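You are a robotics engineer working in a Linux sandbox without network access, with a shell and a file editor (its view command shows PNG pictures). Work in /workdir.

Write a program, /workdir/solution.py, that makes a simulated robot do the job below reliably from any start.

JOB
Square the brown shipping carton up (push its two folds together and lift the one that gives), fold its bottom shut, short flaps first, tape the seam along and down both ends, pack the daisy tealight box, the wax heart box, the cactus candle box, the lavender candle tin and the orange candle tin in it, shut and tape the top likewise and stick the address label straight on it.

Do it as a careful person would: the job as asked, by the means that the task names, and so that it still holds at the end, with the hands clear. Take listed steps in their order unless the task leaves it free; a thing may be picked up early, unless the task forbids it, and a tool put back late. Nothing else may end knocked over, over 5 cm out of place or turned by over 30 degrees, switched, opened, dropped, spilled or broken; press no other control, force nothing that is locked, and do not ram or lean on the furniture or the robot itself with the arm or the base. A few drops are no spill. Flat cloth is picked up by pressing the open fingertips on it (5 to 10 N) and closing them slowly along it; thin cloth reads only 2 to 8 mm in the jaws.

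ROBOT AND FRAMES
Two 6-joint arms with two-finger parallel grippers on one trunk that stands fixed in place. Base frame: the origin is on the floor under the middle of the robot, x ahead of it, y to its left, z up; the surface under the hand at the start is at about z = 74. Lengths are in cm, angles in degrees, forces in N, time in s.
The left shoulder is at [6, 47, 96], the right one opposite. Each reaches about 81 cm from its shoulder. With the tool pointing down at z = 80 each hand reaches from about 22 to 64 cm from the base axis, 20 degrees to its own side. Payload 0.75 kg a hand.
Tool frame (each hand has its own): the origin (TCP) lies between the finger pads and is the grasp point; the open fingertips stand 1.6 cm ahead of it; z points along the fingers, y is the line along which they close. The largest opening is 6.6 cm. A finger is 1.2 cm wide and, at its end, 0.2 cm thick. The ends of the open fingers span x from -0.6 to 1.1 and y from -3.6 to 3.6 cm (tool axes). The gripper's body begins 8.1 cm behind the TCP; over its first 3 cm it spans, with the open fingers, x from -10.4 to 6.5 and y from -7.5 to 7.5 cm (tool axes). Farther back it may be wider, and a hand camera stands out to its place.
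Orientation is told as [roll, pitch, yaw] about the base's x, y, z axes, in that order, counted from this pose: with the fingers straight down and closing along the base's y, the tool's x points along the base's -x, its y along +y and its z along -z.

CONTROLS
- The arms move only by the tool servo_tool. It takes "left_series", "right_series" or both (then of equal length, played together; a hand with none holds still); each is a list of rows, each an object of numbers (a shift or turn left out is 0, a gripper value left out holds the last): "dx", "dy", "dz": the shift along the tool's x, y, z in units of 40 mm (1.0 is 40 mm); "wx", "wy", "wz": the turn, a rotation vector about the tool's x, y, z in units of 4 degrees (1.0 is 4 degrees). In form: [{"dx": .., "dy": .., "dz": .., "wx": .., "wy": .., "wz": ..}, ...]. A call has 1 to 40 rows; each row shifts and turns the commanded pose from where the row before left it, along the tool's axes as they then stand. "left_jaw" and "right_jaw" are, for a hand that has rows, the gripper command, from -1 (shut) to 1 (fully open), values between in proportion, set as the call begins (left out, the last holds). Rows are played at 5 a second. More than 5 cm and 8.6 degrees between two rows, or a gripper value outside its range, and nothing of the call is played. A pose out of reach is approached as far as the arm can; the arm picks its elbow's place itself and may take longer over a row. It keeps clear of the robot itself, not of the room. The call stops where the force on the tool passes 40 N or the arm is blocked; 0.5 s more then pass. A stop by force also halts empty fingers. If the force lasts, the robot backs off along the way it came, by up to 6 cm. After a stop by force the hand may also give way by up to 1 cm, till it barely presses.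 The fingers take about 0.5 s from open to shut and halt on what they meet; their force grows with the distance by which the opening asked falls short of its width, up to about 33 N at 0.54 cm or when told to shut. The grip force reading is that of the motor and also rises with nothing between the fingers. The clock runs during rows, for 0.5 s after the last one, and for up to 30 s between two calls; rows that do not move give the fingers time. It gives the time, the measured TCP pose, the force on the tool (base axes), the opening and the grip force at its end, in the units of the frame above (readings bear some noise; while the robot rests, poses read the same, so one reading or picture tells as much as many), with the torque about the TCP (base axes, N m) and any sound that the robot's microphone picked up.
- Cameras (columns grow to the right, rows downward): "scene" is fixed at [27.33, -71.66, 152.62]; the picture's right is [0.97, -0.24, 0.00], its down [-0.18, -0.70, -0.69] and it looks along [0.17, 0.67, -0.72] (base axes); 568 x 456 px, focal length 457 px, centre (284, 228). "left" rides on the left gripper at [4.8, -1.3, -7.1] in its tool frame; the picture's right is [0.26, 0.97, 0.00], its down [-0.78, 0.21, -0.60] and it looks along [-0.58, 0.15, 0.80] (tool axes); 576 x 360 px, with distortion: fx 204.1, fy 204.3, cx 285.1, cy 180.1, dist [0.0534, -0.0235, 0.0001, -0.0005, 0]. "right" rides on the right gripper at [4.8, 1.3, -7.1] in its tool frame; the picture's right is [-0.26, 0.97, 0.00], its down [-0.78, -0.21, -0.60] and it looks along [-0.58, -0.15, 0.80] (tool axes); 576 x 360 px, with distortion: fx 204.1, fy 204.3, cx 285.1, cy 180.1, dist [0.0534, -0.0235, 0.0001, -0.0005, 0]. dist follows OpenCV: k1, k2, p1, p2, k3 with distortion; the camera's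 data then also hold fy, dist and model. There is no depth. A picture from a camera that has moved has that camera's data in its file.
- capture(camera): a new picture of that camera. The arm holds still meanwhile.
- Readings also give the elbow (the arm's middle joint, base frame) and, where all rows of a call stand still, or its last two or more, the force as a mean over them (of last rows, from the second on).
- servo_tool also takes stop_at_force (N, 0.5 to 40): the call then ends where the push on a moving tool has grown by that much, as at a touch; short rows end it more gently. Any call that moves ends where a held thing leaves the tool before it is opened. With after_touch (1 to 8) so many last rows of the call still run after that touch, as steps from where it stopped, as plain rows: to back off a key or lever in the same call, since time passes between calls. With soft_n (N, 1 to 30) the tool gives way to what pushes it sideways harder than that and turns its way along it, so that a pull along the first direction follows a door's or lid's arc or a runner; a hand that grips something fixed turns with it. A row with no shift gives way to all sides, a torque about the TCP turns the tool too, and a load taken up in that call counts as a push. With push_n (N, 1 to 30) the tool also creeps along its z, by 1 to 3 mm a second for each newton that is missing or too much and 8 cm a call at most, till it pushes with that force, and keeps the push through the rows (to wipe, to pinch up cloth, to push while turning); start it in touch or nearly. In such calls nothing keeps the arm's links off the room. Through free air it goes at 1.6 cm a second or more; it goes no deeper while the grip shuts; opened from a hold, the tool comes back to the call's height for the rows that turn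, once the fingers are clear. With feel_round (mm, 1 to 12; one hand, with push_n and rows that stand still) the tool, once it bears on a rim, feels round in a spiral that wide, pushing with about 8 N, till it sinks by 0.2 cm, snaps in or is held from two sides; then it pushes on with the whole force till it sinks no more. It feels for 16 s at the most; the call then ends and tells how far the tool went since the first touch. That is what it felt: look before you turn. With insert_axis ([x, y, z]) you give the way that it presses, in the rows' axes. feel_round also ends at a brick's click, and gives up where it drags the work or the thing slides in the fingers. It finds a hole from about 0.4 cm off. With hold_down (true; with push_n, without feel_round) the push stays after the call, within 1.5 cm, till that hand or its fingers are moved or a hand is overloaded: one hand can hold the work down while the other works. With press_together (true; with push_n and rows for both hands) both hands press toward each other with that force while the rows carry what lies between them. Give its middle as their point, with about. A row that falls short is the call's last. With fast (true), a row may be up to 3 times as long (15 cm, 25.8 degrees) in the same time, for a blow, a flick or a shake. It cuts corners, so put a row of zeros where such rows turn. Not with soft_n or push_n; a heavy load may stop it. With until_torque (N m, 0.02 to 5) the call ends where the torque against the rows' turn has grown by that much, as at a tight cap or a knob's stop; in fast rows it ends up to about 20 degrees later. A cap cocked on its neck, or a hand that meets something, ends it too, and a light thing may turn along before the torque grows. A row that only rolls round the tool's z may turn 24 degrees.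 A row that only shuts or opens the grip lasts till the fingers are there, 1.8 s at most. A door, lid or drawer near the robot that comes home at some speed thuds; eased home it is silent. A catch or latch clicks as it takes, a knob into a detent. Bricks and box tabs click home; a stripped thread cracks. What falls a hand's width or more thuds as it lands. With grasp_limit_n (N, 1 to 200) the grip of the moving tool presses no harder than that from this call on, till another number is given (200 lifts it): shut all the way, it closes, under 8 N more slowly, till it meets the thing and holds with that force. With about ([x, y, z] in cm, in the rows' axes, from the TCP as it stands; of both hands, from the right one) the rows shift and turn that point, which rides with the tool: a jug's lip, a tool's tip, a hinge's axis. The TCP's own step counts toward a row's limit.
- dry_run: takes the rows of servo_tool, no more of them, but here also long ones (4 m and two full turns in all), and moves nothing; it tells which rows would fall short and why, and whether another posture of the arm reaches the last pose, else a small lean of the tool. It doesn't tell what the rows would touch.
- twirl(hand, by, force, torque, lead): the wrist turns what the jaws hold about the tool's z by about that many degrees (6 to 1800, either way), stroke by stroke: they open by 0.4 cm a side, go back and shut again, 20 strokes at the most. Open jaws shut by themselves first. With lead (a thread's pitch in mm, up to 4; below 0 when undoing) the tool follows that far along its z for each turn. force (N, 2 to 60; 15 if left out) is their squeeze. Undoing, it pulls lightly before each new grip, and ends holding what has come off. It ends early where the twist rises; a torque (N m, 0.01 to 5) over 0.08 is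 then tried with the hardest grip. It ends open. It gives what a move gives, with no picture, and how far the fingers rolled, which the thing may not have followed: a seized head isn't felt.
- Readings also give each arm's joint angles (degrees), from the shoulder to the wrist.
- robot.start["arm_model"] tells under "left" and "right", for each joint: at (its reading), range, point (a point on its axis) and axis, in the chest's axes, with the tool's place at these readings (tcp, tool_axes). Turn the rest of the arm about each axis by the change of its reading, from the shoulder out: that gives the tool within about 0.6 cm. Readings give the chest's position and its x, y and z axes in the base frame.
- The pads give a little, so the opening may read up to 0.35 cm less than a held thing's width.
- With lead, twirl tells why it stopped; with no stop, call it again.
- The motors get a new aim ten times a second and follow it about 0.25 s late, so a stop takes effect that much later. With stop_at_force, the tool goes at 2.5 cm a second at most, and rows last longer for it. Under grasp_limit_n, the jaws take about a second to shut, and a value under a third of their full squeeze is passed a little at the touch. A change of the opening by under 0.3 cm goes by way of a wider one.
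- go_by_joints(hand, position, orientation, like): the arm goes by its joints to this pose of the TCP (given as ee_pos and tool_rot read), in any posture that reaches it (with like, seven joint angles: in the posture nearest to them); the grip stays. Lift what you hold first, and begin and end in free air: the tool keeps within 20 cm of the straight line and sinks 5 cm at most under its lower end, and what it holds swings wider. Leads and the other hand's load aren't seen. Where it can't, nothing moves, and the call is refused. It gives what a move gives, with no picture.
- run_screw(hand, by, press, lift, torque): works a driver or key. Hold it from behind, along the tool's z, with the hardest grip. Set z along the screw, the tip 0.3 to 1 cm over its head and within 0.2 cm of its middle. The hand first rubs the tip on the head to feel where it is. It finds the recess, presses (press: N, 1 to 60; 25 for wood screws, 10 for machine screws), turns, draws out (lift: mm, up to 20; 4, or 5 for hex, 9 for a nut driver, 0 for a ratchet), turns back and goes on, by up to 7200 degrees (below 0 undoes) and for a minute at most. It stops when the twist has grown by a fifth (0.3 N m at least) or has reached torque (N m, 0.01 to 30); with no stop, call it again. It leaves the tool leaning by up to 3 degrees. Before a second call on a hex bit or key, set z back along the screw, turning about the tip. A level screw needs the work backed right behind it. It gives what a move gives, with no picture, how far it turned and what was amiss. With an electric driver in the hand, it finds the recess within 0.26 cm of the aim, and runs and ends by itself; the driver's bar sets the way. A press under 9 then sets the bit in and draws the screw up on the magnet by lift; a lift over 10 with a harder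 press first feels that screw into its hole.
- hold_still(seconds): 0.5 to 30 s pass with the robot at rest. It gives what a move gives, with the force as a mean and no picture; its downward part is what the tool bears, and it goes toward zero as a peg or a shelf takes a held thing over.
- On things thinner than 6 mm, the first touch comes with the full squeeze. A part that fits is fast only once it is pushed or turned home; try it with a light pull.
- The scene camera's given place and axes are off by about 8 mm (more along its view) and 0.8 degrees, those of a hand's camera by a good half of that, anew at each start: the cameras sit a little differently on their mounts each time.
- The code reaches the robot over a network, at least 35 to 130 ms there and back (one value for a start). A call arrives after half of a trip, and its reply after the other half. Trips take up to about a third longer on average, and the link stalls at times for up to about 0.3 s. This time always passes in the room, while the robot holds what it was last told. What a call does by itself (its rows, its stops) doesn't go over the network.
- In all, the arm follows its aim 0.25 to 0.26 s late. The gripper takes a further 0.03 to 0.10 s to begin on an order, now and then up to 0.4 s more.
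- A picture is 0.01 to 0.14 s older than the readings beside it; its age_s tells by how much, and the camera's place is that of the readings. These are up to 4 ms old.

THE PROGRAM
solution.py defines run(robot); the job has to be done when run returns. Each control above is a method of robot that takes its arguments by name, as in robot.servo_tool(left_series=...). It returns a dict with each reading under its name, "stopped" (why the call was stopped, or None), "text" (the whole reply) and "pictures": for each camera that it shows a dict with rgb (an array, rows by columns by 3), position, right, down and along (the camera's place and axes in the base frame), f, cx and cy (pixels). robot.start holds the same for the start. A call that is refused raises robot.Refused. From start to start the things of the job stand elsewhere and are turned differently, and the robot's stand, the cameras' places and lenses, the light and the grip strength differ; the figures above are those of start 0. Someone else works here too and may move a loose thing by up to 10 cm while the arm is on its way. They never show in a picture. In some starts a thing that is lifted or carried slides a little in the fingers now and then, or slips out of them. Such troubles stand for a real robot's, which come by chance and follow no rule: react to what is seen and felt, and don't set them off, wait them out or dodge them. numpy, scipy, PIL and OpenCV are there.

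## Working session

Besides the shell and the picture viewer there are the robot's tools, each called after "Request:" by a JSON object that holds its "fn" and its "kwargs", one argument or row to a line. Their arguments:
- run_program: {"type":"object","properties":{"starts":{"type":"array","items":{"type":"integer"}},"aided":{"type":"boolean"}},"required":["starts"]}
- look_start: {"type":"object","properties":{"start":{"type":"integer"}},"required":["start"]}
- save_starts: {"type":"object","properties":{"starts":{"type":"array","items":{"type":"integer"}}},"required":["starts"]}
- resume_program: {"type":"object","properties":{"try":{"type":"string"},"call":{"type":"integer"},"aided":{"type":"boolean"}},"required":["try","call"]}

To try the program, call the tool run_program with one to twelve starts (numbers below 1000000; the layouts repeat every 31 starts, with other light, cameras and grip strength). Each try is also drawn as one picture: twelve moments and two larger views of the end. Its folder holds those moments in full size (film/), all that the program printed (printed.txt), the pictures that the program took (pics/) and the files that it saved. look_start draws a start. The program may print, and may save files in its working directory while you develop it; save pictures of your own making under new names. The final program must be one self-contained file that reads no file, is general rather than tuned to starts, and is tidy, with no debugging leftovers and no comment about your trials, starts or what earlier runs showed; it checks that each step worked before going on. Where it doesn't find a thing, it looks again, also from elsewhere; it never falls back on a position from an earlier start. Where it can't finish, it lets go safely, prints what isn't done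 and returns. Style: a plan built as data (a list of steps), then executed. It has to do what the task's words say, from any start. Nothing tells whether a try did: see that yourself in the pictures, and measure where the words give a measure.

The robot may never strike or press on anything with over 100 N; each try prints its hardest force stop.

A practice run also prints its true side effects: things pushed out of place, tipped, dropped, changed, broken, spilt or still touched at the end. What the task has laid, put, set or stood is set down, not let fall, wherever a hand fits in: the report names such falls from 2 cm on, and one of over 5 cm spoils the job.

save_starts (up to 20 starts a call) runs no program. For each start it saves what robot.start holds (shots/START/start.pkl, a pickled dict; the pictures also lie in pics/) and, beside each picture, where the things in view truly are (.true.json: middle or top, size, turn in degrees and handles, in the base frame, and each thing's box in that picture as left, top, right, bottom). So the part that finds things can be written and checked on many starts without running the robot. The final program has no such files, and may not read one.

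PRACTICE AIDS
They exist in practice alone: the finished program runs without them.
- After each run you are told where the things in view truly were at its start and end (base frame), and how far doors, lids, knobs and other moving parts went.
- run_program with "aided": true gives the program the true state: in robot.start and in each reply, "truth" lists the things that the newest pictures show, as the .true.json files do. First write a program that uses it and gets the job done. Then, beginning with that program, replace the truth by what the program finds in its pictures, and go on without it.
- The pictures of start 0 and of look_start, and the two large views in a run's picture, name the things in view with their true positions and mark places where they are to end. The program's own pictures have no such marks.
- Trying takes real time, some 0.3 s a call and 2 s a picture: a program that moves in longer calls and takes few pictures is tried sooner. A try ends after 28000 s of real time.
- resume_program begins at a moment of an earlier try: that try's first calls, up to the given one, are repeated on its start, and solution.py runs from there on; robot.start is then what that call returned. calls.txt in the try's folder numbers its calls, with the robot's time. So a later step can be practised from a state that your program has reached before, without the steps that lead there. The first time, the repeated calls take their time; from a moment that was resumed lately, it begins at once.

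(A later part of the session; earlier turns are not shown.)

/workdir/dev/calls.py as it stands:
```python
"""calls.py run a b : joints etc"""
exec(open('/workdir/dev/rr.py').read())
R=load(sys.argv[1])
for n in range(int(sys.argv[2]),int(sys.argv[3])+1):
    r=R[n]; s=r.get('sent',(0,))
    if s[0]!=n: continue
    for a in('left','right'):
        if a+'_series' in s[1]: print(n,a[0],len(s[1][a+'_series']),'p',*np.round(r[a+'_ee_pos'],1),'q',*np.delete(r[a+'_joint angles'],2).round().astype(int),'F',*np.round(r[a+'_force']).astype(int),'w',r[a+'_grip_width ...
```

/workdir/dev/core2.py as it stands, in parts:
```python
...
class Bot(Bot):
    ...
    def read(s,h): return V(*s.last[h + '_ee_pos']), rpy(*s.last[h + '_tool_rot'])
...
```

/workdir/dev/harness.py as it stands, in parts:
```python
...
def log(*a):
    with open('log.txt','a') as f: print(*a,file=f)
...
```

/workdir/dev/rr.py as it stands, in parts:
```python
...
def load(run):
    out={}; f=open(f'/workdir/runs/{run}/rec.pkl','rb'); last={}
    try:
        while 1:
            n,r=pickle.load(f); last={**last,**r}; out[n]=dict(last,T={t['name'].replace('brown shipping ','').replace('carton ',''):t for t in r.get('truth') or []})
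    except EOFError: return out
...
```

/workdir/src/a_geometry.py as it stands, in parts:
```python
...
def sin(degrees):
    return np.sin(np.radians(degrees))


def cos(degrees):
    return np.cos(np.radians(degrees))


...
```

```bash
cd /workdir && dev/sp 100_start176 473 500 | cut -c1-200 | head -24;  python3 dev/calls.py 100_start176 482 496 | cut -c1-200; ls runs/100_start176 | grep -E '^c4(8|9).*png' | tr '\n' ' '; cat src/c_motion.py
```

```text
#473 truly cactus r 0 in tool [-8 3.6 29.7] in carton [-1.8 -5 -2.6] yaw -90 tilt 4 w 6.63 lag [-0 -0 -0] 
 state d=[-0.3 0.1 -0] dyaw=-1 tilt 90 lW 88 rW 88 B:?,?,?,90 T:0,0,-48,-50
== mark 473 t=974.1 cpu=60 next 16: pack the lavender candle tin
 draw out [50.31 3.67] [-12 0] 0.5
 find lavend [49 3.8] 0 [0.09 0.07 0] 0.79 1.0
 spot [29.5 10.5 75.9] 300 1.5 1.5
 grasp left lavend [49 4] 0.5 -20
 find lavend [49 3.7] 0 [0.07 0.07 0] 0.94 0.92
#489 down lavend l -20 in tool [0.6 0.4 0.8] in carton [21.3 -14.5 -3.3] yaw -25 tilt 0 w 6.55 lag [-0.4 0.3 -0.8] 
 grasp right lavend [30 10] 1.5 18
 find lavend [28.9 11.3] 0 [0.06 0.08 0] 0.88 0.98
482 l 18 p 35.7 46.2 110.0 q -2 -28 114 6 69 -2 F 10 -2 3 w 6.55
483 l 29 p 48.4 3.8 86.2 q 49 48 54 -13 64 -125 F -11 14 0 w 6.55
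485 l 4 p 48.1 3.9 80.0 q 50 53 57 -14 58 -122 F 1 -2 4 w 6.55
486 l 1 p 48.0 3.9 80.0 q 50 53 57 -14 58 -122 F 5 -6 -5 w 6.55
487 l 1 p 48.1 3.5 81.0 q 50 52 57 -14 58 -122 F 12 -15 -4 w 6.55
489 l 8 p 47.7 4.1 76.7 q 50 56 59 -15 54 -121 F -10 11 4 w 6.55
490 l 3 p 47.8 4.1 76.6 q 50 56 59 -15 54 -120 F -8 11 3 w 5.04
491 l 6 p 48.0 3.6 84.6 q 50 49 55 -13 62 -124 F 1 -1 -7 w 5.04
492 l 22 p 29.2 10.1 83.6 q 56 39 78 3 83 -3 F 6 -10 -5 w 5.04
493 l 8 p 29.0 9.8 77.3 q 57 45 79 3 76 -2 F 0 0 3 w 5.04
494 l 3 p 29.0 9.7 77.2 q 57 45 79 4 75 -2 F 1 -2 3 w 6.61
495 l 6 p 29.1 9.5 86.8 q 57 36 76 4 87 -2 F 0 0 -6 w 6.61
496 l 19 p 35.9 46.1 110.2 q -1 -28 113 5 69 -1 F 8 -1 5 w 6.61
c480_s.png c481_l.png c484_l.png c488_l.png c498_r.png # ---------------------------------------------------------------------------------------------------------------------
# Moving
# ---------------------------------------------------------------------------------------------------------------------

ROWS_PER_SECOND, ROWS_PER_CALL = 5, 40
AMPLE = 1.5  # a gap beyond which more room is of no further use
TIGHT = -0.5  # the least gap that will do, since the balls that cover a hand stand out beyond it
ATTITUDES = np.array([turn(Z, heading) @ turn(Y, lean) @ turn(Z, roll - heading) @ POINTING_DOWN
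                      for lean in range(0, 91, 6)
                      for heading in np.linspace(0, 360, max(1, int(40 * sin(lean))), endpoint=False)
                      for roll in range(0, 360, 15)])


@dataclass
class Press:
    """A waypoint at which the tool is to exert a force and a moment."""
    pose: Pose
    force: np.ndarray = field(default_factory=lambda: np.zeros(3))
    moment: np.ndarray = field(default_factory=lambda: np.zeros(3))


def gap_to(obstacles, centres, radii):
    """The least gap, as far as it matters, between balls and obstacles, for each set of centres."""
    gap = np.full(centres.shape[:-1], 12.0)
    low, high = centres.reshape(-1, 3).min(0), centres.reshape(-1, 3).max(0)
    for block in obstacles:
        extent = np.abs(block.pose.R) @ block.half + 9
        if (block.pose.p + extent > low).all() and (block.pose.p - extent < high).all():
            gap = np.minimum(gap, block.distance(centres))
    return (gap - radii).min(-1)


def touching(point, normal, axes, opening=0.0):
    """The tool's place, or a stack of places, at which the foremost corner of its fingertips meets a surface."""
    proud = 0.6 * np.abs(axes[..., 0] @ normal) + (opening / 2 + 0.2) * np.abs(axes[..., 1] @ normal)
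    return point + proud[..., None] * normal - axes @ vec(0.25, 0, FINGERTIP)


def touch(point, normal, axes, force=0.0):
    """The waypoint at which the fingertips push square on a surface."""
    return Press(Pose(touching(point, normal, axes), axes), -force * normal)


def astride(line, normal, leans=range(-75, 76, 5)):
    """The attitudes that put both fingertips on a line in a surface."""
    return np.array([turn(line, lean) @ axes_along(-normal, side * line) for side in SIDES for lean in leans])


@dataclass
class Stage:
    """A moment of a stroke: the tool poses that would serve, what is in the way, and a cost for each pose."""
    places: np.ndarray
    attitudes: np.ndarray
    obstacles: list
    cost: np.ndarray = 0.0


def choose_attitudes(arm, stages, opening):
    """One attitude for each stage, with room for the hand, easy postures and little turning; and the least ease."""
    balls = arm.hand_balls(opening)
    balls[:, 3] -= np.clip(1.5 + 0.2 * balls[:, 2], 0, 2) + (balls[:, 2] > 0)
    trail = []
    for stage in stages:
        q, stretch = arm.solve(stage.places, stage.attitudes)
        ease = np.minimum(arm.comfort(q, stretch), AMPLE)
        near = np.flatnonzero(ease > ease.max() - 3)
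        q, cost = q[near], np.broadcast_to(stage.cost, len(ease))[near]
        ease = np.minimum(ease[near], gap_to(stage.obstacles, *arm.hull(q, balls)))
        cost = cost + (AMPLE - ease) * (1 + AMPLE - ease) + np.abs(q[:, [3, 5]]).sum(1) / 2000
        kept = np.flatnonzero(cost < cost.min() + 6)
        kept = kept[np.argsort(cost[kept])[:1200]]
        q, ease, cost, attitudes, before = q[kept], ease[kept], cost[kept], stage.attitudes[near[kept]], None
        if trail:
            last_q, _, last_cost, last_attitudes, _ = trail[-1]
            total = (last_cost + 5 * cdist(attitudes.reshape(-1, 9), last_attitudes.reshape(-1, 9), "sqeuclidean")
                     + np.maximum(cdist(q, last_q, "chebyshev") - 50, 0) / 4)
            before, cost = total.argmin(1), cost + total.min(1)
        trail.append((q, ease, cost, attitudes, before))
    index, chosen, least = np.argmin(trail[-1][2]), [], AMPLE
    for _, ease, _, attitudes, before in reversed(trail):
        chosen.insert(0, attitudes[index])
        least = min(least, ease[index])
        index = None if before is None else before[index]
    return chosen, least


def attitude_at(value, keys, attitudes):
    """The attitude at a value between rising keys."""
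    mark = np.interp(value, keys, np.arange(len(keys)))
    return Pose(R=attitudes[int(mark)]).toward(Pose(R=attitudes[int(np.ceil(mark))]), mark % 1).R


class Body:
    """Both arms and the link to the robot."""

    def __init__(self, robot):
        self.robot = robot
        self.reading = robot.start
        self.heard = ""
        self.left, self.right = self.arms = Arm("left"), Arm("right")
        for arm in self.arms:
            arm.q = self.joints(arm)
            droop = arm.q[[1, 2, 4]].sum() - 180
            arm.command = Pose(arm.pose_at(arm.q - droop * vec(0, 0.78, 0.22, 0, 0, 0)).p, POINTING_DOWN)

    def other(self, arm):
        return self.left if arm is self.right else self.right

    def joints(self, arm):
        return np.delete(self.reading[f"{arm.name}_joint angles"], 2) + arm.zero_error

    def tool(self, arm):
        """Where the tool truly is."""
        return arm.pose_at(self.joints(arm))

    def width(self, arm):
        return self.reading[f"{arm.name}_grip_width"]

    def play(self, tracks, jaws=None, **options):
        """Send each arm along its track, a list of (joint angles, give) with one entry a row."""
        commands = {}
        for arm, track in tracks.items():
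            commands[arm] = [arm.command]
            for q, give in track:
                arm.rubbing = np.clip(arm.rubbing + (q - arm.q) / 0.25, -1, 1)
                arm.q, arm.give = q, give
                commands[arm].append(arm.command_for(q + give))
            arm.command = commands[arm][-1]
        steps = {arm: [a.inverse() @ b for a, b in zip(poses, poses[1:])] for arm, poses in commands.items()}
        rows = {arm: [] for arm in tracks}
        for together in zip(*steps.values()):
            parts = 1 + int(max(max(np.linalg.norm(s.p) / 4.9, angle_between(s.R, np.eye(3)) / 8.4) for s in together))
            for arm, step in zip(steps, together):
                poses = [Pose().toward(step, part / parts) for part in range(parts + 1)]
                for a, b in zip(poses, poses[1:]):
                    row = np.r_[a.local(b.p), to_rotvec(a.R.T @ b.R)] / 4
                    rows[arm].append(dict(zip(("dx", "dy", "dz", "wx", "wy", "wz"), row.tolist())))
        for arm, opening in (jaws or {}).items():
            arm.opening = opening
            options[f"{arm.name}_jaw"] = float(np.clip(2 * opening / WIDE - 1, -1, 1))
        self.heard = ""
        for begin in range(0, max(map(len, rows.values())), ROWS_PER_CALL):
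            series = {f"{arm.name}_series": row[begin:begin + ROWS_PER_CALL] for arm, row in rows.items()}
            self.reading = self.robot.servo_tool(**series, **options)
            text = self.reading["text"]
            self.heard += " ".join(line for line in text.split("\n") if line.startswith("heard"))
            if self.reading["stopped"] or "out of reach" in text:
                missed = max(np.linalg.norm(self.lag(arm)) for arm in tracks)
                for arm in tracks:
                    arm.q, arm.give = self.joints(arm), np.zeros(6)
                    arm.rubbing = np.divide(*arm.softness(arm.q)) * bool(self.reading["stopped"])
                    arm.command = arm.command_for(arm.q)
                if self.reading["stopped"] or missed > 1.5:
                    raise Trouble(f"a move ended early: {self.reading['stopped'] or 'out of reach'}")
                return

    def anchor(self, arm, drift=0.3):
        """Take the arm, which must hang free, to be meant where it is.

        Of the way by which it has missed its aim, a share is put down to drift of the command, the rest to friction.
        """
        q = self.joints(arm)
        arm.rubbing = np.clip(arm.rubbing + (1 - drift) * (arm.q + arm.give - q) / arm.softness(q)[1], -1.4, 1.4)
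        arm.q, arm.give = q, np.zeros(6)
        arm.command = arm.command_for(q)

    def stroke(self, paths, speed=5.0, turn_rate=30.0, dwell=0.0, **options):
        """Move tools in step along straight lines through waypoints, each a Pose or a Press, and dwell at the last."""
        tracks = {arm: [(arm.q, arm.give)] for arm in paths}
        for waypoints in zip(*paths.values()):
            goals = [goal if isinstance(goal, Press) else Press(goal) for goal in waypoints]
            starts = [arm.pose_at(tracks[arm][-1][0]) for arm in paths]
            seconds = max(max(np.linalg.norm(goal.pose.p - start.p) / speed,
                              angle_between(goal.pose.R, start.R) / turn_rate) for goal, start in zip(goals, starts))
            ends = [arm.give_for(arm.joints_for(goal.pose, tracks[arm][-1][0]), goal.force, goal.moment)
                    for arm, goal in zip(paths, goals)]
            seconds = max(seconds, *(np.abs(end - tracks[arm][-1][1]).max() / 3 for arm, end in zip(paths, ends)))
            shares = np.linspace(0, 1, 2 + int(seconds * ROWS_PER_SECOND))[1:]
            for arm, start, goal, end in zip(paths, starts, goals, ends):
                give = tracks[arm][-1][1]
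                for share in shares:
                    q = arm.joints_for(start.toward(goal.pose, share), tracks[arm][-1][0])
                    tracks[arm].append((q, give + share * (end - give)))
        rest = round(dwell * ROWS_PER_SECOND)
        self.play({arm: track[1:] + track[-1:] * rest for arm, track in tracks.items()}, **options)

    def move(self, arm, *waypoints, **options):
        self.stroke({arm: waypoints}, **options)

    def together(self, *moments, **options):
        """Move both tools through moments, each a waypoint for either arm."""
        self.stroke({arm: [moment[arm] for moment in moments] for arm in self.arms}, **options)

    def settle(self, arm, pose, tolerance=0.2, **options):
        """Move to a pose in free air, and make up for what the soft joints leave over."""
        for _ in range(3):
            self.move(arm, pose, **options)
            self.anchor(arm, 0.8)
            if np.linalg.norm(arm.pose.p - pose.p) < tolerance:
                break

    def lag(self, arm):
        """How far the tool is from where it is meant to be."""
        return self.tool(arm).p - arm.pose.p

    def wait(self, seconds):
        self.reading = self.robot.hold_still(seconds=seconds)

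    def set_jaws(self, arm, opening, seconds=0.4, **options):
        self.play({arm: [(arm.q, arm.give)] * round(seconds * ROWS_PER_SECOND)}, {arm: opening}, **options)

    def clearance(self, arm, q, obstacles, opening):
        """The least gap around the arm and its load, the other arm included, for a stack of joint angles."""
        other = self.other(arm)
        return gap_to([*obstacles, other.obstacle(other.q, other.opening)],
                      *arm.hull(q, np.r_[arm.hand_balls(opening), arm.load]))

    def ease(self, arm, places, attitudes, obstacles, opening):
        """For a stack of tool poses, the lesser of comfort and clearance, and the joint angles."""
        q, stretch = arm.solve(places, attitudes)
        ease = arm.comfort(q, stretch)
        usable = ease > TIGHT
        if usable.any():
            ease[usable] = np.minimum(ease[usable], self.clearance(arm, q[usable], obstacles, opening))
        return ease, q

    def route(self, arm, goal, obstacles, opening, room=2.5):
        """Joint angles to pass on the way to goal, found by jiggling two via points until the way is clear."""
        def leeway(q):
            """The clearance, which includes that of the wrist from the waist's axis, where the arm would lock."""
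            off_axis = UPPER_ARM * sin(q[:, 1] + ELBOW_KINK) + FOREARM * sin(q[:, 1] + q[:, 2])
            return np.minimum(self.clearance(arm, q, obstacles, opening), off_axis - 7)

        def judge(vias):
            nodes = np.array([arm.q, *vias, goal])
            marks = np.r_[0, np.cumsum(np.linalg.norm(np.diff(nodes, axis=0) * weights, axis=1))]
            along = np.linspace(0, marks[-1], int(marks[-1] / 2) + 3)
            q = np.array([np.interp(along, marks, joint) for joint in nodes.T]).T
            needed = np.minimum(room, np.minimum(at_start + 0.15 * along, at_goal + 0.15 * along[::-1]) - 0.1)
            lack = np.maximum(needed - leeway(q), 0)
            cost, overdraft = marks[-1] + 40 * lack.max() + 3 * lack.sum(), lack - 0.6 * np.maximum(needed, 0.8)
            return cost, overdraft.max(), lack.max()

        weights, chance = vec(1, 1, 0.8, 0.35, 0.35, 0.25), np.random.default_rng(0)
        at_start, at_goal = leeway(np.array([arm.q, goal]))
        straight = np.array([arm.q + (goal - arm.q) * share for share in (0.25, 0.75)])
        for raised in (0, 15, 30, 45):
            best = straight - raised * vec(0, 1, 0.3, 0, 0, 0)
            verdict = judge(best)
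            for attempt in range(400):
                if verdict[2] == 0 and (attempt == 0 or attempt > 100):
                    break
                jiggle = chance.normal(size=(chance.choice([1, 2]), 6)) * chance.choice([2, 5, 12]) / weights ** 0.7
                vias = np.clip(best + jiggle * (chance.random((2, 1)) < 0.75),
                               (-60, -45, 38, -160, 12, -165), (100, 66, 165, 160, 110, 165))
                if (rival := judge(vias)) < verdict:
                    best, verdict = vias, rival
            if verdict[1] <= 0:
                return [*best, goal]
        raise Trouble(f"no clear way for the {arm.name} arm")

    def travel(self, arm, goal, obstacles, opening=None, speed=18.0):
        """Go through free air to a pose or to joint angles."""
        goal = arm.joints_for(goal) if isinstance(goal, Pose) else goal
        nodes = [arm.q, *self.route(arm, goal, obstacles, arm.opening if opening is None else opening)]
        fine = np.concatenate([np.linspace(a, b, 30) for a, b in zip(nodes, nodes[1:])])
        _, wrist, tool = arm.links(fine)
        seconds = np.max([np.linalg.norm(np.diff(wrist + HAND * tool[..., 2], axis=0), axis=1) / speed,
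                          angle_between(tool[1:], tool[:-1]) / 38, np.abs(np.diff(fine, axis=0)).max(1) / 60], 0)
        rows = np.r_[0, np.cumsum(seconds)] * ROWS_PER_SECOND
        pace = np.r_[0.35, 0.7, np.ones(int(rows[-1])), 0.75, 0.5, 0.3, 0.15]
        times = np.cumsum(pace) / pace.sum() * rows[-1]
        track = np.array([np.interp(times, rows, joint) for joint in fine.T]).T
        self.play({arm: [(q, np.zeros(6)) for q in track]}, None if opening is None else {arm: opening})
        self.anchor(arm, 0.2)
```

```bash
cd /workdir && cat src/b_arm.py; grep -n "def gap_to" -A22 src/a_geometry.py
```

```text
# ---------------------------------------------------------------------------------------------------------------------
# The arms: kinematics, hull, softness
# ---------------------------------------------------------------------------------------------------------------------

UPPER_ARM, FOREARM, HAND, ELBOW_KINK = 30.59, 30.0, 20.0, 11.3
REACH = 59.8
JOINT_LOW, JOINT_HIGH = vec(-80, -60, 20, -168, -100, -168), vec(120, 69, 172, 168, 122, 168)
STIFFNESS = vec(2.0, 2.7, 4.5, 1.3, 1.0, 0.3)  # N m per degree
FINGERTIP, WIDE, SHUT = 1.6, 6.6, 0.3
POINTING_DOWN = np.diag([-1.0, 1.0, -1.0])


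def fingertip_at(point, axes, x=0.25, y=0.0):
    """The tool pose that puts a place on the line of the fingertips at a point."""
    return Pose(point - axes @ vec(x, y, FINGERTIP), axes)


class Arm:
    """One arm. Joint angles and poses are true ones: readings plus the errors that calibration has found."""

    def __init__(self, name):
        self.name = name
        self.sign = 1 if name == "right" else -1
        self.zero_error = np.zeros(6)
        self.base_error = np.zeros(3)
        self.q = np.zeros(6)          # where the joints are meant to be
        self.give = np.zeros(6)       # how far beyond that they are commanded, in order to press
        self.rubbing = np.zeros(6)    # which way each joint's friction is loaded, from -1 to 1
        self.command = Pose()         # the pose that the robot was last told, in its own reckoning
        self.opening = WIDE
        self.load = np.zeros((0, 4))  # balls (x, y, z, radius) that cover the held thing, in the tool frame

    @property
    def shoulder(self):
        return vec(6, -47 * self.sign, 96) + self.base_error

    def links(self, q):
        """Elbow, wrist and tool axes for joint angles, or for a stack of them."""
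        waist = turn(Z, self.sign * q[..., 0])
        elbow = self.shoulder + UPPER_ARM * (waist @ turn(Y, q[..., 1] + ELBOW_KINK))[..., 2]
        forearm = waist @ turn(Y, q[..., 1] + q[..., 2])
        tool = forearm @ turn(Z, self.sign * q[..., 3]) @ turn(Y, q[..., 4]) @ turn(Z, self.sign * q[..., 5])
        return elbow, elbow + FOREARM * forearm[..., 2], tool

    def pose_at(self, q):
        _, wrist, tool = self.links(q)
        return Pose(wrist + HAND * tool[:, 2], tool)

    @property
    def pose(self):
        return self.pose_at(self.q)

    def solve(self, p, R):
        """Joint angles, with the wrist bent downward, and the shoulder-to-wrist distance for stacks of tool poses."""
        wrist = p - HAND * R[..., 2] - self.shoulder
        stretch = np.linalg.norm(wrist, axis=-1)
        heading = atan2(wrist[..., 1], wrist[..., 0])
        bend = np.degrees(np.arccos(np.clip(
            (stretch ** 2 - UPPER_ARM ** 2 - FOREARM ** 2) / (2 * UPPER_ARM * FOREARM), -1, 1)))
        lean = (atan2(np.hypot(wrist[..., 0], wrist[..., 1]), wrist[..., 2])
                - atan2(FOREARM * sin(bend), UPPER_ARM + FOREARM * cos(bend)))
        rest = np.swapaxes(turn(Z, heading) @ turn(Y, lean + bend), -1, -2) @ R
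        return np.stack([self.sign * heading, lean - ELBOW_KINK, bend + ELBOW_KINK,
                         self.sign * atan2(rest[..., 1, 2], rest[..., 0, 2]),
                         np.degrees(np.arccos(np.clip(rest[..., 2, 2], -1, 1))),
                         self.sign * atan2(rest[..., 2, 1], -rest[..., 2, 0])], -1), stretch

    def joints_for(self, pose, like=None):
        """Joint angles for a pose; with like, in that one of the wrist's two postures which is nearer to these."""
        q, stretch = self.solve(pose.p, pose.R)
        if like is not None:
            flipped = vec(*q[:3], wrap(q[3] + 180), -q[4], wrap(q[5] + 180))
            q = min(q, flipped, key=lambda option: np.abs(option - like).sum())
        if stretch > REACH or (q < JOINT_LOW).any() or (q > JOINT_HIGH).any():
            raise Trouble(f"the {self.name} arm does not reach {pose.p.round(1)} (joints {q.round()})")
        return q

    @staticmethod
    def comfort(q, stretch):
        """How far postures are from the arm's limits and from a straight wrist, on the scale of a clearance."""
        wrist_limit = np.where(np.abs(q[..., 5]) > 125, 100, 120)
        return np.min([(REACH - 0.3 - stretch) * 0.7, (68 - q[..., 1]) / 3, (155 - q[..., 2]) / 6,
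                       (150 - np.abs(q[..., 3])) / 8, (q[..., 4] - 10) / 8, (wrist_limit - q[..., 4]) / 5,
                       (165 - np.abs(q[..., 5])) / 8], 0)

    def comfort_at(self, pose):
        return self.comfort(*self.solve(pose.p, pose.R))

    def give_for(self, q, force, moment):
        """How far beyond q the joints must be commanded for the tool to exert a force and a moment."""
        _, wrist, tool = self.links(q + np.r_[np.zeros((1, 6)), np.eye(6) * 0.01])
        places = (wrist + HAND * tool[..., 2]) / 100
        work = (places[1:] - places[0]) @ force + np.radians(to_rotvec(tool[1:] @ tool[0].T)) @ moment
        return work / np.radians(0.01) / STIFFNESS

    def softness(self, q):
        """By how much the joints sag under the arm's weight, and by how much they stick."""
        elbow, wrist, tool = self.links(q)
        outward = turn(Z, self.sign * q[0])[:, 0]
        weight = (0.079 * (elbow - self.shoulder) + 0.113 * (wrist - self.shoulder) + 0.74 * tool[:, 2]) @ outward
        return vec(0, 0.17 * weight, -0.1, 0, 0.15, 0), vec(0.15, 0.68 + 0.11 * abs(weight), 0.6, 0.3, 0.35, 0.3)

    def command_for(self, q):
        """The pose to tell the robot so that the joints come to rest at q."""
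        sag, friction = self.softness(q)
        return self.pose_at(q - self.zero_error - sag + friction * self.rubbing).shifted(-self.base_error)

    def hand_balls(self, opening):
        """Balls (x, y, z, radius) that cover the hand, in the tool frame."""
        finger = [(0.25, 0.2, 0.9, 0.7), (0.2, 0.5, -1.3, 1.0), (0.1, 0.9, -3.5, 1.5), (-1.2, 1.3, -6, 1.5),
                  (1.2, 1.3, -6, 1.5)]
        fingers = [(x, side * (opening / 2 + y), z, radius) for x, y, z, radius in finger for side in SIDES]
        rail = [(x, y, -9.3, 1.7) for x in (-2, 2) for y in (-6, -3, 0, 3, 6)]
        bracket = [(x, y, z, 1.8) for x, z in ((-8, -12.2), (-10.2, -11.3)) for y in (-1.2, 1.2)]
        rest = [(-5, 0, -12.3, 2.4), (4.9, 1.3 * self.sign, -8.4, 1.8), (0, 0, -13, 3.2), (0, 0, -17, 3.4),
                (0, 0, -20, 3.6)]
        return np.array(fingers + rail + bracket + rest)

    def hull(self, q, balls):
        """Centres and radii of balls that cover the hand and the arm, for a stack of joint angles."""
        elbow, wrist, tool = self.links(q)
        hand = wrist[:, None] + (balls[:, :3] + HAND * Z) @ np.swapaxes(tool, 1, 2)
        shares = np.linspace(0, 1, 7)[1:, None]
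        forearm = wrist[:, None] + (elbow - wrist)[:, None] * shares
        return np.concatenate([hand, forearm], 1), np.r_[balls[:, 3], 3, 3, 3, 3.5, 4, 5]

    def obstacle(self, q, opening):
        """The arm with its load, as the other arm has to keep clear of it."""
        centres, radii = self.hull(q[None], np.r_[self.hand_balls(opening), self.load])
        return Balls(centres, radii + 0.8)
```

```bash
cd /workdir && python3 dev/calls.py 100_start176 473 482 | cut -c1-200; grep -n "def prepare_drag" -A28 src/g_carton.py; grep -n "prepare_drag" src/*.py; dev/sp 100_start176 50 93 | cut -c1-160 | grep -E "lavend|spot|grasp"
```

```text
474 l 22 p 35.9 46.1 110.2 q -1 -28 113 5 69 -1 F 8 -2 5 w 6.59
475 r 16 p 10.8 -17.7 110.6 q 80 -28 112 2 70 -2 F 1 2 -5 w 6.63
476 l 22 p 49.6 4.7 82.6 q 52 43 80 -48 32 -14 F -6 10 8 w 0.32
477 l 39 p 36.5 4.5 82.8 q 65 32 99 -57 36 7 F 1 -1 -6 w 0.34
478 l 9 p 30.2 9.7 93.6 q 62 9 105 -17 48 -16 F 3 -10 -3 w 0.34
479 l 2 p 30.1 9.8 93.6 q 62 9 106 -16 48 -16 F 3 -8 -3 w 6.55
482 l 18 p 35.7 46.2 110.0 q -2 -28 114 6 69 -2 F 10 -2 3 w 6.55
97:def prepare_drag(job, arm, spots, force):
98-    """Bring the shut fingers over a spot on a thing; returns the waypoints by which they draw it to a second spot."""
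99-    options = ATTITUDES[ATTITUDES[:, 2, 2] < -0.4]
100-    slant = options[:, 2, 2] + 4 * options[:, 2, 0] ** 2
101-    stages = [Stage(touching(spot, Z, options), options, job.obstacles(), slant) for spot in spots]
102-    first, last = choose_attitudes(arm, stages, SHUT)[0]
103-    job.body.travel(arm, touch(spots[0] + 3 * Z, Z, first).pose, job.obstacles(), SHUT)
104-    drawn = touch(spots[1], Z, last, force)
105-    return [touch(spots[0], Z, first), touch(spots[0], Z, first, force),
106-            Press(drawn.pose, drawn.force + 0.43 * force * unit(spots[1] - spots[0] + 1e-6)), drawn.pose,
107-            drawn.pose.shifted(4 * Z)]
108-
109-
110-def slide_flat_carton(job):
111-    """If the flat carton lies awkwardly, draw it over the table with the fingertips of both hands."""
112-    for _ in range(3):
113-        job.survey_carton()
114-        if not job.carton.flat:
115-            return
116-        way = [level(*pose.p[:2], TABLE + 1, pose.yaw) for pose in (job.carton.pose, best_squaring(job).carton.pose)]
117-        if np.allclose(way[0](X), way[1](X)):
118-            return
119-        paths = {arm: prepare_drag(job, arm, [pose(along, 0, 0) for pose in way], 7)
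120-                 for arm, along in ((job.left, 16), (job.right, -7))}
121-        job.confirm_carton()
122-        job.body.stroke(paths, speed=3)
123-        job.carton = job.carton.at(way[1] @ way[0].inverse() @ job.carton.pose)
124-        dbg(job, 'slid')
125-    job.survey_carton()
src/g_carton.py:97:def prepare_drag(job, arm, spots, force):
src/g_carton.py:119:        paths = {arm: prepare_drag(job, arm, [pose(along, 0, 0) for pose in way], 7)
src/i_goods.py:134:    body.move(left, *prepare_drag(job, left, (top, top + way), 4), speed=3)
 spot [61 16.5 75.9] 300 1.4 1.2
 grasp left lavend [47 -1] 1.4 40
 find lavend [47.1 -1.3] 0 [0.11 0.08 0] 1.0 0.78
#58 !!TROUBLE the lavender candle tin has been moved make_room/shift_good/pick_up/confirm d=[-0.4 0.1 0] dyaw=-0 tilt 0 lW 2 B:0,?,0,0 T:0,?,0,?
 find lavend [50.3 3.7] 0 [0.14 0.18 0] 0.59 0.93
 spot [29.5 0 76] 285 1.5 0.2
 grasp left cactus [32 -2] 1.5 0
```

```bash
cd /workdir && for r in runs/09[5-9]_* runs/100_*; do [ -f $r/log.txt ] && echo $(basename $r) $(grep "label in hand" $r/log.txt | tail -1 | cut -c17-90) $(grep "  label (" $r/log.txt | tail -1| cut -c10-80); done | grep '\[' | sed 's/array//; s/np.float64//' | cut -c1-140 | tail -42
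```

```text
095_start109 [ 0.03 0.07 1.79 -3.3 ] [0.07 0.06 0.56 0.44] 0.67 (([1.76, 3.9 , 5.22]), (-0.1))
095_start111 [-0.3 -0.11 1.14 -2.56] [0.07 0.05 0.54 0.54] 0.83 (([2.01, 4.04, 5.22]), (-0.8))
095_start112 [ 0.44 -0.03 0.15 -1.94] [0.07 0.06 0.59 0.57] 0.72 (([1.81, 4.09, 5.22]), (0.3))
095_start113 [-0.52 0.12 4.54 -1.04] [0.08 0.06 0.65 0.59] 0.72 (([1.43, 3.66, 5.22]), (-1.3))
095_start114 [-0.12 -0.05 0.88 -2.7 ] [0.07 0.06 0.57 0.51] 0.72 (([1.89, 4.09, 5.22]), (-0.2))
095_start115 [ 0.23 0.25 0.35 -3.04] [0.07 0.07 0.62 0.61] 0.71 (([1.85, 3.87, 5.22]), (0.0))
095_start117 [-0.14 0.11 0.39 -2.88] [0.09 0.08 0.72 0.65] 0.7 (([1.92, 4.02, 5.22]), (0.2))
095_start118 [-0.09 0.15 0.56 -3.56] [0.09 0.08 0.69 0.66] 0.72 (([1.5 , 3.72, 5.22]), (-0.5))
096_start121 [ 0.28 0.09 0.69 -2.23] [0.1 0.1 0.89 0.55] 0.68 (([1.97, 4.03, 5.22]), (-0.2))
096_start122 [ 0.04 0.03 0.6 -2.42] [0.07 0.06 0.57 0.57] 0.74 (([1.95, 4.04, 5.22]), (-0.5))
096_start123 [-0.01 0.27 0.19 -1.6 ] [0.07 0.08 0.7 0.54] 0.74 (([2.02, 4.29, 5.22]), (-1.0))
096_start124 [-0.05 -0.07 0.15 -3.28] [0.08 0.07 0.66 0.69] 0.69 (([1.8 , 4.08, 5.22]), (-1.6))
096_start125 [ 0. 0.29 -0.08 -2.12] [0.12 0.09 0.89 0.78] 0.69 (([1.59, 4.04, 5.22]), (0.6))
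096_start150 [ 0.02 0.2 0.8 -2.59] [0.09 0.07 0.72 0.7 ] 0.66 (([1.78, 4.04, 5.22]), (0.5))
096_start151 [-0.32 0.28 0.72 -2.9 ] [0.07 0.06 0.62 0.53] 0.7 (([1.53, 3.86, 5.22]), (-0.6))
097_start127 [-0.02 0.25 5.1 -1.98] [0.1 0.1 0.88 0.57] 0.6 (([1.88, 4.01, 5.22]), (0.4))
097_start128 [ 0.03 0. 0.65 -2.86] [0.06 0.06 0.59 0.47] 0.73 (([1.79, 4.07, 5.22]), (-0.7))
097_start129 [ 0.19 0.02 -1.11 -2.35] [0.08 0.08 0.71 0.58] 0.6 (([1.89, 3.98, 5.22]), (0.5))
097_start130 [ 0.03 0.1 0.77 -2.16] [0.07 0.07 0.63 0.5 ] 0.71 (([1.8 , 3.79, 5.22]), (0.9))
097_start131 [-0.13 -0.24 1.37 -2.93] [0.1 0.07 0.74 0.76] 0.69 (([1.79, 3.96, 5.22]), (-0.0))
097_start132 [-0.07 -0.19 1.17 -3.22] [0.09 0.08 0.82 0.46] 0.69 (([1.74, 3.65, 5.22]), (0.2))
097_start133 [ 0.22 -0.17 1.2 -2.65] [0.07 0.05 0.55 0.42] 0.93 (([1.78, 3.93, 5.22]), (0.6))
097_start134 [-0.17 0.05 0.07 -2.87] [0.07 0.09 0.76 0.52] 0.74 (([1.72, 4.02, 5.22]), (0.0))
097_start135 [ 0.09 0.57 0.3 -2.43] [0.08 0.06 0.58 0.64] 0.7 (([1.72, 4.03, 5.22]), (0.5))
097_start136 [ 0.04 0.17 0.11 -2.86] [0.08 0.06 0.62 0.55] 0.69 (([1.62, 4.14, 5.22]), (-0.3))
097_start137 [-0.09 -0.2 4.76 -1.98] [0.07 0.06 0.61 0.37] 0.82
097_start138 [-0.13 0.26 1.31 -0.65] [0.08 0.05 0.59 0.56] 0.75 (([1.95, 3.96, 5.22]), (-0.2))
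099_start142 [-0.23 -0.05 1.6 -2.43] [0.08 0.05 0.57 0.46] 0.68 (([1.7 , 4.12, 5.22]), (-0.3))
099_start144 [0.06 0.01 5.88 1.85] [0.1 0.07 0.71 0.81] 0.67 (([2.14, 4.23, 5.22]), (-1.2))
099_start145 [ 0.04 0.02 -0.44 -2.51] [0.09 0.09 0.83 0.53] 0.8 (([2.04, 4.07, 5.22]), (-0.6))
099_start148 [-0.07 -0.24 0.74 -1.96] [0.07 0.06 0.6 0.57] 0.72 (([2.2 , 4.03, 5.22]), (-0.1))
100_start153 [-0.1 0.27 0.97 -2.71] [0.06 0.07 0.59 0.55] 0.69 (([1.72, 3.98, 5.22]), (-0.3))
100_start155 [-0.28 -0.11 0.26 -3.18] [0.09 0.07 0.65 0.73] 0.67 (([1.66, 3.89, 5.22]), (0.1))
100_start156 [-0.3 0.26 0.41 -2.75] [0.07 0.07 0.65 0.69] 0.73 (([1.61, 4.01, 5.22]), (0.1))
100_start157 [-0.14 0.2 0.63 -2.49] [0.06 0.07 0.62 0.54] 0.65 (([1.66, 4.21, 5.22]), (0.3))
100_start159 [ 0.03 -0.02 0.12 -2.86] [0.06 0.05 0.53 0.52] 0.86 (([1.68, 4.01, 5.22]), (-0.0))
100_start160 [-0.1 -0.06 -1.63 -1.13] [0.06 0.06 0.61 0.5 ] 0.65 (([1.67, 4.06, 5.22]), (0.8))
100_start161 [-0.22 0.21 0.55 -3.35] [0.07 0.07 0.63 0.5 ] 0.72 (([1.7 , 4.23, 5.22]), (0.9))
100_start173 [-0.3 0.2 1.41 -3.16] [0.07 0.05 0.54 0.42] 0.68 (([1.73, 4.01, 5.22]), (-0.1))
100_start176 [-1.88 0.85 22.22 -4. ] [0.32 0.45 5.74 6.48] 0.07
```

```bash
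cd /workdir && cat > tmp/l2.py <<'E'
exec(open('/workdir/dev/rr.py').read())
import os
R=load('100_start143')
for n in range(490,506):
    t=R[n]['T'].get('orange candle tin')
    if t: print(n,t.get('centre'),t.get('tilt'),np.round(R[n]['right_ee_pos'],1))
R=load('100_start154')
for n in (140,141,144,156,157,158,160):
    t=R[n]['T'].get('red tape gun')
    if t: print(n,t.get('centre'),t.get('tilt'),np.round(R[n]['right_ee_pos'],1))
E
python3 tmp/l2.py 2>&1 | cut -c1-200; cat runs/09[3-9]_*/log.txt runs/100_*/log.txt | grep -E "^#[0-9]+ in " | awk '{for(i=1;i<=NF;i++) if($i=="tilt") print $4, int($(i+1)/5)*5}' | sort | uniq -c | sort -k2,2 -k3,3n | awk '{printf "%s:%s=%s ", $2,$3,$1}'; echo; cat runs/09[3-9]_*/log.txt runs/100_*/log.txt | grep -E "^#[0-9]+ in " | sed 's/.*in tool \[\([^]]*\)\].*/\1/' | awk '{print int($3*2+0.5)/2}' | sort -n | uniq -c | tr '\n' ';'
```

```text
490 [34.3, 6.0, 75.9] 0 [34.7  5.9 77.1]
491 [34.5, 5.9, 75.9] 0 [34.7  5.9 77.1]
492 [34.7, 6.0, 83.5] 1 [34.8  6.  84.7]
493 [39.6, -20.9, 89.8] 6 [ 39.2 -21.1  91.1]
494 [39.6, -20.9, 89.8] 6 [ 39.2 -21.1  91.1]
495 [39.5, -20.9, 89.8] 6 [ 39.2 -21.1  91.1]
496 [39.5, -20.9, 89.8] 6 [ 39.2 -21.1  91.1]
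497 [39.7, -21.0, 83.6] 6 [ 39.4 -21.2  84.8]
498 [38.8, -17.8, 81.9] 7 [ 38.5 -17.9  83.2]
499 [38.7, -17.9, 80.1] 7 [ 38.4 -18.1  81.4]
500 [39.3, -19.1, 80.3] 7 [ 39.  -19.2  81.6]
501 [39.4, -19.2, 78.8] 31 [ 38.9 -19.4  79.8]
502 [39.5, -19.2, 77.8] 50 [ 38.9 -19.4  78.5]
503 [39.5, -19.2, 77.8] 50 [ 38.9 -19.4  78.5]
504 [37.8, -19.4, 77.0] 88 [ 38.8 -19.4  78.5]
505 [38.0, -19.8, 77.0] 88 [ 39.6 -21.3  93.8]
140 [50.2, -55.5, 76.9] 0 [ 44.6 -59.4  75.8]
141 [48.9, -55.6, 81.9] 18 [ 44.1 -59.4  85.3]
144 [64.2, -37.6, 93.4] 102 [ 62.9 -42.5  97.5]
156 [61.2, -36.0, 93.6] 102 [ 59.7 -41.1  97.3]
157 [58.4, -35.0, 108.5] 90 [ 56.4 -37.1 114.3]
158 [58.5, -34.9, 108.6] 90 [ 56.4 -37.1 114.5]
160 [69.1, -55.9, 76.9] 0 [ 55.3 -52.2  94.8]
cactus:0=42 cactus:5=1 daisy:0=53 lavend:0=43 orange:0=1 orange:5=36 orange:15=1 orange:20=2 orange:25=1 orange:45=1 orange:50=1 wax:0=43 
      1 0;     30 0.5;    117 1;     68 1.5;      8 2;      1 2.5;
```

```bash
cd /workdir && cat > tmp/l3.py <<'E'
import re,glob,numpy as np
def boxd(p,c,yaw,h):
    a=np.radians(yaw); R=np.array([[np.cos(a),-np.sin(a)],[np.sin(a),np.cos(a)]]); q=np.abs((p-c)@R)-h
    return np.linalg.norm(np.maximum(q,0))
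S=[]
for f in sorted(glob.glob('/workdir/runs/09[3-9]_*/log.txt')+glob.glob('/workdir/runs/100_*/log.txt')):
    P={}
    for l in open(f):
        m=re.match(r'#\d+ (truly|in \S+) (\w+).*in carton \[([^\]]*)\] yaw (-?\d+) tilt (\d+)',l)
        if m: P[m[1][:2]+m[2]]=(np.array(m[3].split(),float),int(m[4]),int(m[5]))
    if 'inorange' in P and 'trcactus' in P and 'trdaisy' in P:
        def g(o): return [boxd(o,P['trcactus'][0][:2],P['trcactus'][1],2.6)-2.6,np.linalg.norm(o-P['trlavend'][0][:2])-5.2,boxd(o,P['trdaisy'][0][:2],P['trdaisy'][1],(4.5,2.3))-2.6]
        o=P['inorange'][0][:2]
        print(f[14:26],'in',o,P['inorange'][2],'gaps',np.round(g(o),1),'end',P.get('trorange',[0,0,0])[0],P.get('trorange',[0,0,0])[2])
        S.append([[min(g(o+(dx,dy))) for dx in (0,.3,.6,.9,1.2)] for dy in (0,.2,.4,.6,.8)])
print(np.min(S,0).round(2)); print(np.percentile(S,15,axis=0).round(2))
E
python3 tmp/l3.py
```

```text
095_start109 in [2.3 0.2] 6 gaps [0.2 0.7 2.7] end [ 2.2  0.  -2.7] 5
095_start111 in [ 2.2 -0.1] 22 gaps [-0.1  0.9  2.7] end [ 1.9 -0.5 -2.7] 4
095_start112 in [1.4 0.9] 6 gaps [1.  0.5 2.9] end [ 1.2  0.7 -2.7] 5
095_start113 in [1. 1.] 6 gaps [0.8 0.5 3.4] end [ 0.7  0.9 -2.8] 4
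095_start114 in [1.7 0.4] 6 gaps [0.2 0.7 2.9] end [ 1.6  0.3 -2.8] 5
095_start115 in [1.7 0.8] 6 gaps [1.1 0.2 2.5] end [ 1.8  0.7 -2.7] 5
095_start117 in [1.8 1.2] 5 gaps [1.2 0.  3. ] end [ 1.7  1.2 -2.7] 5
095_start118 in [1.5 0.5] 6 gaps [0.6 0.4 2.7] end [ 1.4  0.4 -2.7] 5
096_start121 in [1.2 0.8] 9 gaps [0.2 0.4 3.2] end [ 1.1  0.4 -2.7] 4
096_start122 in [ 1.9 -0.2] 19 gaps [-0.5  1.5  2.5] end [ 1.5 -0.6 -2.7] 4
096_start123 in [1.6 0.4] 6 gaps [0.6 0.4 2.9] end [ 1.5  0.2 -2.7] 5
096_start124 in [1.8 1.6] 6 gaps [ 0.9 -0.2  2.9] end [ 1.6  1.4 -2.7] 5
096_start125 in [1.7 0.5] 45 gaps [0.3 0.7 2.3] end [ 1.8  0.7 -1.7] 57
096_start126 in [1.5 0.4] 7 gaps [0.6 0.7 2.9] end [ 1.4  0.3 -2.7] 5
096_start150 in [1.9 1.1] 3 gaps [ 0.6 -0.2  2.8] end [ 2.   1.  -2.7] 5
096_start151 in [2. 1.] 20 gaps [-0.3  0.8  2.5] end [ 1.7  0.5 -2.7] 5
097_start127 in [1.6 0.8] 7 gaps [0.4 0.7 2.6] end [ 1.5  0.7 -2.7] 5
097_start128 in [1.8 0.9] 6 gaps [0.6 0.1 2.8] end [ 1.5  0.8 -2.7] 5
097_start129 in [2.1 0.4] 7 gaps [0.3 0.2 2.7] end [ 2.1  0.4 -2.7] 5
097_start130 in [1.1 0.4] 7 gaps [0.5 0.8 3. ] end [ 1.   0.3 -2.7] 5
097_start131 in [1.1 0.6] 6 gaps [0.4 0.7 2.7] end [ 0.9  0.4 -2.7] 5
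097_start132 in [1.5 1.6] 6 gaps [0.4 0.9 3.1] end [ 1.5  1.5 -2.7] 5
097_start133 in [1.9 1.5] 7 gaps [0.9 0.3 2.9] end [ 1.8  1.3 -2.7] 5
097_start134 in [1.9 0.5] 7 gaps [0.6 0.8 2.7] end [ 1.8  0.5 -2.7] 5
097_start135 in [1.5 1.7] 8 gaps [0.7 0.6 3.1] end [ 1.3  1.5 -2.7] 5
097_start136 in [2.  0.2] 7 gaps [0.8 0.6 2.6] end [ 1.7 -0.  -2.7] 5
097_start137 in [1.6 0.5] 7 gaps [0.6 0.6 2.6] end [ 1.3  0.1 -2.7] 5
097_start138 in [2.4 0.9] 5 gaps [0.9 0.2 2.9] end [ 2.2  0.9 -2.7] 5
099_start142 in [2.1 0.2] 27 gaps [0.1 0.9 3. ] end [ 2.  -0.3 -2.7] 5
099_start144 in [1.2 1.3] 6 gaps [0.3 0.8 3. ] end [ 1.3  1.3 -2.7] 5
099_start145 in [1.9 1.1] 7 gaps [ 0.5 -0.1  2.9] end [ 1.8  1.2 -2.7] 5
099_start148 in [1.5 0.6] 6 gaps [0.5 0.3 3. ] end [ 1.5  0.6 -2.7] 5
100_start143 in [1.7 0.2] 50 gaps [0.  1.1 3. ] end 0 0
100_start153 in [1.9 1. ] 6 gaps [0.9 0.7 3.2] end [ 1.8  0.8 -2.7] 5
100_start155 in [1.7 1.2] 6 gaps [1.3 0.2 3.1] end [ 1.6  1.1 -2.7] 5
100_start156 in [1.6 0.4] 7 gaps [0.5 0.7 2.6] end [ 1.5  0.3 -2.7] 5
100_start157 in [1.2 0.5] 6 gaps [0.4 0.6 2.7] end [ 1.   0.2 -2.7] 4
100_start158 in [1.3 0.6] 6 gaps [0.7 0.3 3.2] end [ 1.3  0.6 -2.7] 5
100_start159 in [1.6 0.9] 7 gaps [0.7 1.  3. ] end [ 1.4  0.6 -2.7] 5
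100_start160 in [2.1 0.6] 8 gaps [0.7 0.5 2.5] end [ 1.8  0.3 -2.7] 5
100_start161 in [0.9 0.4] 8 gaps [0.4 0.8 3. ] end [ 0.7  0.2 -2.7] 5
100_start173 in [1.9 0.2] 6 gaps [0.2 0.7 3. ] end [ 1.8  0.  -2.7] 5
100_start176 in [1.3 1.3] 6 gaps [1.1 0.2 3.2] end [ 1.3  0.9 -2.7] 5
[[-0.51 -0.41 -0.27 -0.1   0.09]
 [-0.39 -0.22 -0.09  0.06  0.24]
 [-0.53 -0.32 -0.11  0.11  0.33]
 [-0.67 -0.46 -0.25 -0.03  0.2 ]
 [-0.81 -0.6  -0.38 -0.16  0.08]]
[[ 0.02  0.12  0.28  0.44  0.6 ]
 [-0.06  0.13  0.32  0.51  0.68]
 [-0.15  0.01  0.21  0.42  0.63]
 [-0.29 -0.1   0.11  0.32  0.53]
 [-0.45 -0.24 -0.03  0.18  0.41]]
```

```bash
cd /workdir; grep -h -o 'pack the orange candle tin", pack.*' runs/0[6-9]*/solution.py | uniq -c | cut -c1-150; for s in $(grep -l 'pack the orange' runs/0[6-9]*/solution.py); do d=$(dirname $s); grep -h -E "^#[0-9]+ (in \S+|truly) orange" $d/log.txt 2>/dev/null | sed "s/^/$(basename $d) /; s/in tool [^]]*\]//" | cut -c1-100; done | head -40
```

```text
     38 pack the orange candle tin", pack, (4, Berth((3.2, 0.6), (1.9, 0.5), 90, (7, 14)))),
    127 pack the orange candle tin", pack, (4, Berth((3.2, 0.6), (1.9, 0.5), (1.6, 0.7), 90, (7, 14)))),
061_start0 #480 truly orange r 0  in carton [ 1.6  0.3 -2.7] yaw -54 tilt 5 w 6.59 lag [0. 0. 0.] 
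063_start21 #593 truly orange r 0  in carton [ 1.5  0.7 -2.7] yaw 28 tilt 5 w 6.56 lag [-0.1  0.   0
063_start22 #570 truly orange r 0  in carton [ 1.6 -0.3 -1.8] yaw -78 tilt 44 w 6.56 lag [ 0.  -0.1 
063_start29 #483 truly orange r 0  in carton [ 2.   0.8 -2.7] yaw -5 tilt 5 w 6.58 lag [ 0.  -0.   0
076_start2 #465 truly orange r 0  in carton [ 1.6  0.8 -2.7] yaw 8 tilt 5 w 6.58 lag [-0.  -0.   0.1
076_start23 #533 truly orange r 0  in carton [ 1.9  1.  -2.7] yaw 61 tilt 5 w 6.59 lag [0.  0.  0.2]
076_start9 #459 truly orange r 0  in carton [ 1.4  1.  -2.7] yaw 86 tilt 5 w 6.58 lag [ 0.  -0.1  0.
078_start34 #514 in 0 orange r 0  in carton [ 2.   0.2 -1.4] yaw -49 tilt 47 w 5.06 lag [-0.3  0.1  
078_start34 #522 truly orange r 0  in carton [ 1.9  0.1 -1.7] yaw -50 tilt 47 w 6.58 lag [0.  0.  0.
078_start35 #497 in 0 orange r 0  in carton [ 1.4  0.2 -2.4] yaw -16 tilt 7 w 5.07 lag [-0.1 -0.2 -0
078_start35 #505 truly orange r 0  in carton [ 1.3  0.1 -2.7] yaw -17 tilt 5 w 6.56 lag [ 0.1 -0.1  
078_start36 #548 in 0 orange r 0  in carton [ 1.7  0.4 -2.1] yaw -73 tilt 7 w 5.04 lag [-0.1 -0.2 -0
078_start36 #556 truly orange r 0  in carton [ 1.6  0.2 -2.7] yaw -73 tilt 5 w 6.59 lag [-0.  -0.   
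078_start37 #485 in 0 orange r 0  in carton [ 1.5  0.7 -1.8] yaw -59 tilt 6 w 5.03 lag [-0.1 -0.2 -0
078_start37 #493 truly orange r 0  in carton [ 1.4  0.5 -2.7] yaw -61 tilt 5 w 6.64 lag [-0.  -0.   
078_start39 #495 in 0 orange r 0  in carton [ 1.3  1.3 -2.5] yaw -22 tilt 5 w 5.09 lag [-0.2 -0.4 -0
078_start39 #503 truly orange r 0  in carton [ 1.2  1.2 -2.7] yaw -22 tilt 4 w 6.62 lag [-0.  -0.   
078_start43 #472 in 0 orange r 0  in carton [ 2.   0.7 -1.7] yaw 79 tilt 46 w 5.08 lag [ 0.  -0.  -0
078_start43 #480 truly orange r 0  in carton [ 1.9  0.6 -1.8] yaw 79 tilt 45 w 6.6 lag [0.  0.  0.1]
079_start36 #511 in 0 orange r 0  in carton [ 1.4  0.6 -1.6] yaw 61 tilt 7 w 5.03 lag [-0.1 -0.4 -0.
079_start36 #519 truly orange r 0  in carton [ 1.3  0.4 -2.7] yaw 62 tilt 4 w 6.62 lag [ 0.1 -0.1  0
079_start37 #448 in 0 orange r 0  in carton [ 1.4  0.9 -2.2] yaw -60 tilt 6 w 5.03 lag [-0.3 -0.3 -0
079_start37 #456 truly orange r 0  in carton [ 1.3  0.8 -2.7] yaw -60 tilt 5 w 6.59 lag [ 0.1 -0.   
079_start44 #512 in 0 orange r 0  in carton [ 1.6 -0.3 -1.7] yaw 1 tilt 42 w 5.07 lag [-0.2 -0.3 -0.
079_start44 #520 truly orange r 0  in carton [ 1.9 -0.5 -1.8] yaw 3 tilt 37 w 6.6 lag [-0.  -0.   0.
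079_start47 #485 in 0 orange r 0  in carton [ 1.9  1.  -1.9] yaw 79 tilt 2 w 5.02 lag [-0.2 -0.2 -0.
079_start47 #493 truly orange r 0  in carton [ 1.8  1.  -2.7] yaw 77 tilt 5 w 6.61 lag [ 0.  -0.1  0
080_start38 #506 in 0 orange r 0  in carton [ 1.8  0.1 -1.7] yaw 65 tilt 49 w 5.1 lag [-0.2 -0.1 -0.
080_start38 #514 truly orange r 0  in carton [ 2.   0.2 -1.7] yaw 67 tilt 47 w 6.6 lag [ 0.  -0.   0
080_start45 #532 in 0 orange r 0  in carton [ 1.6 -0.3 -2.4] yaw 56 tilt 3 w 5.19 lag [0.2 0.  0.2] 
080_start45 #540 truly orange r 0  in carton [ 1.6 -0.3 -2.7] yaw 58 tilt 6 w 6.6 lag [ 0.  -0.   0.
080_start46 #647 in 0 orange r 0  in carton [ 1.3  1.1 -1.8] yaw 85 tilt 7 w 5.09 lag [-0.2 -0.3 -0.
080_start46 #655 truly orange r 0  in carton [ 1.1  0.9 -2.7] yaw 86 tilt 5 w 6.63 lag [ 0.  -0.1  0
080_start48 #520 in 0 orange r 0  in carton [ 0.8  1.1 -1.9] yaw -30 tilt 6 w 5.05 lag [-0.  -0.3 -0
080_start48 #528 truly orange r 0  in carton [ 0.6  0.8 -2.7] yaw -31 tilt 6 w 6.62 lag [-0.  0.  0.
080_start49 #537 in 0 orange r 0  in carton [ 1.7  0.7 -1.1] yaw -9 tilt 43 w 5.07 lag [-0.1 -0.1  0
080_start49 #545 truly orange r 0  in carton [ 2.   1.  -1.8] yaw -5 tilt 46 w 6.55 lag [0.  0.  0.1
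080_start50 #502 in 0 orange r 0  in carton [ 1.8 -0.1 -2.2] yaw 79 tilt 7 w 5.21 lag [-0.1 -0.1 -0.
080_start50 #510 truly orange r 0  in carton [ 1.6 -0.2 -2.7] yaw 79 tilt 5 w 6.62 lag [ 0.  -0.1  0
081_start32 #457 in 0 orange r 0  in carton [ 1.2  0.5 -1.6] yaw -58 tilt 7 w 5.04 lag [-0.2 -0.1 -0
```

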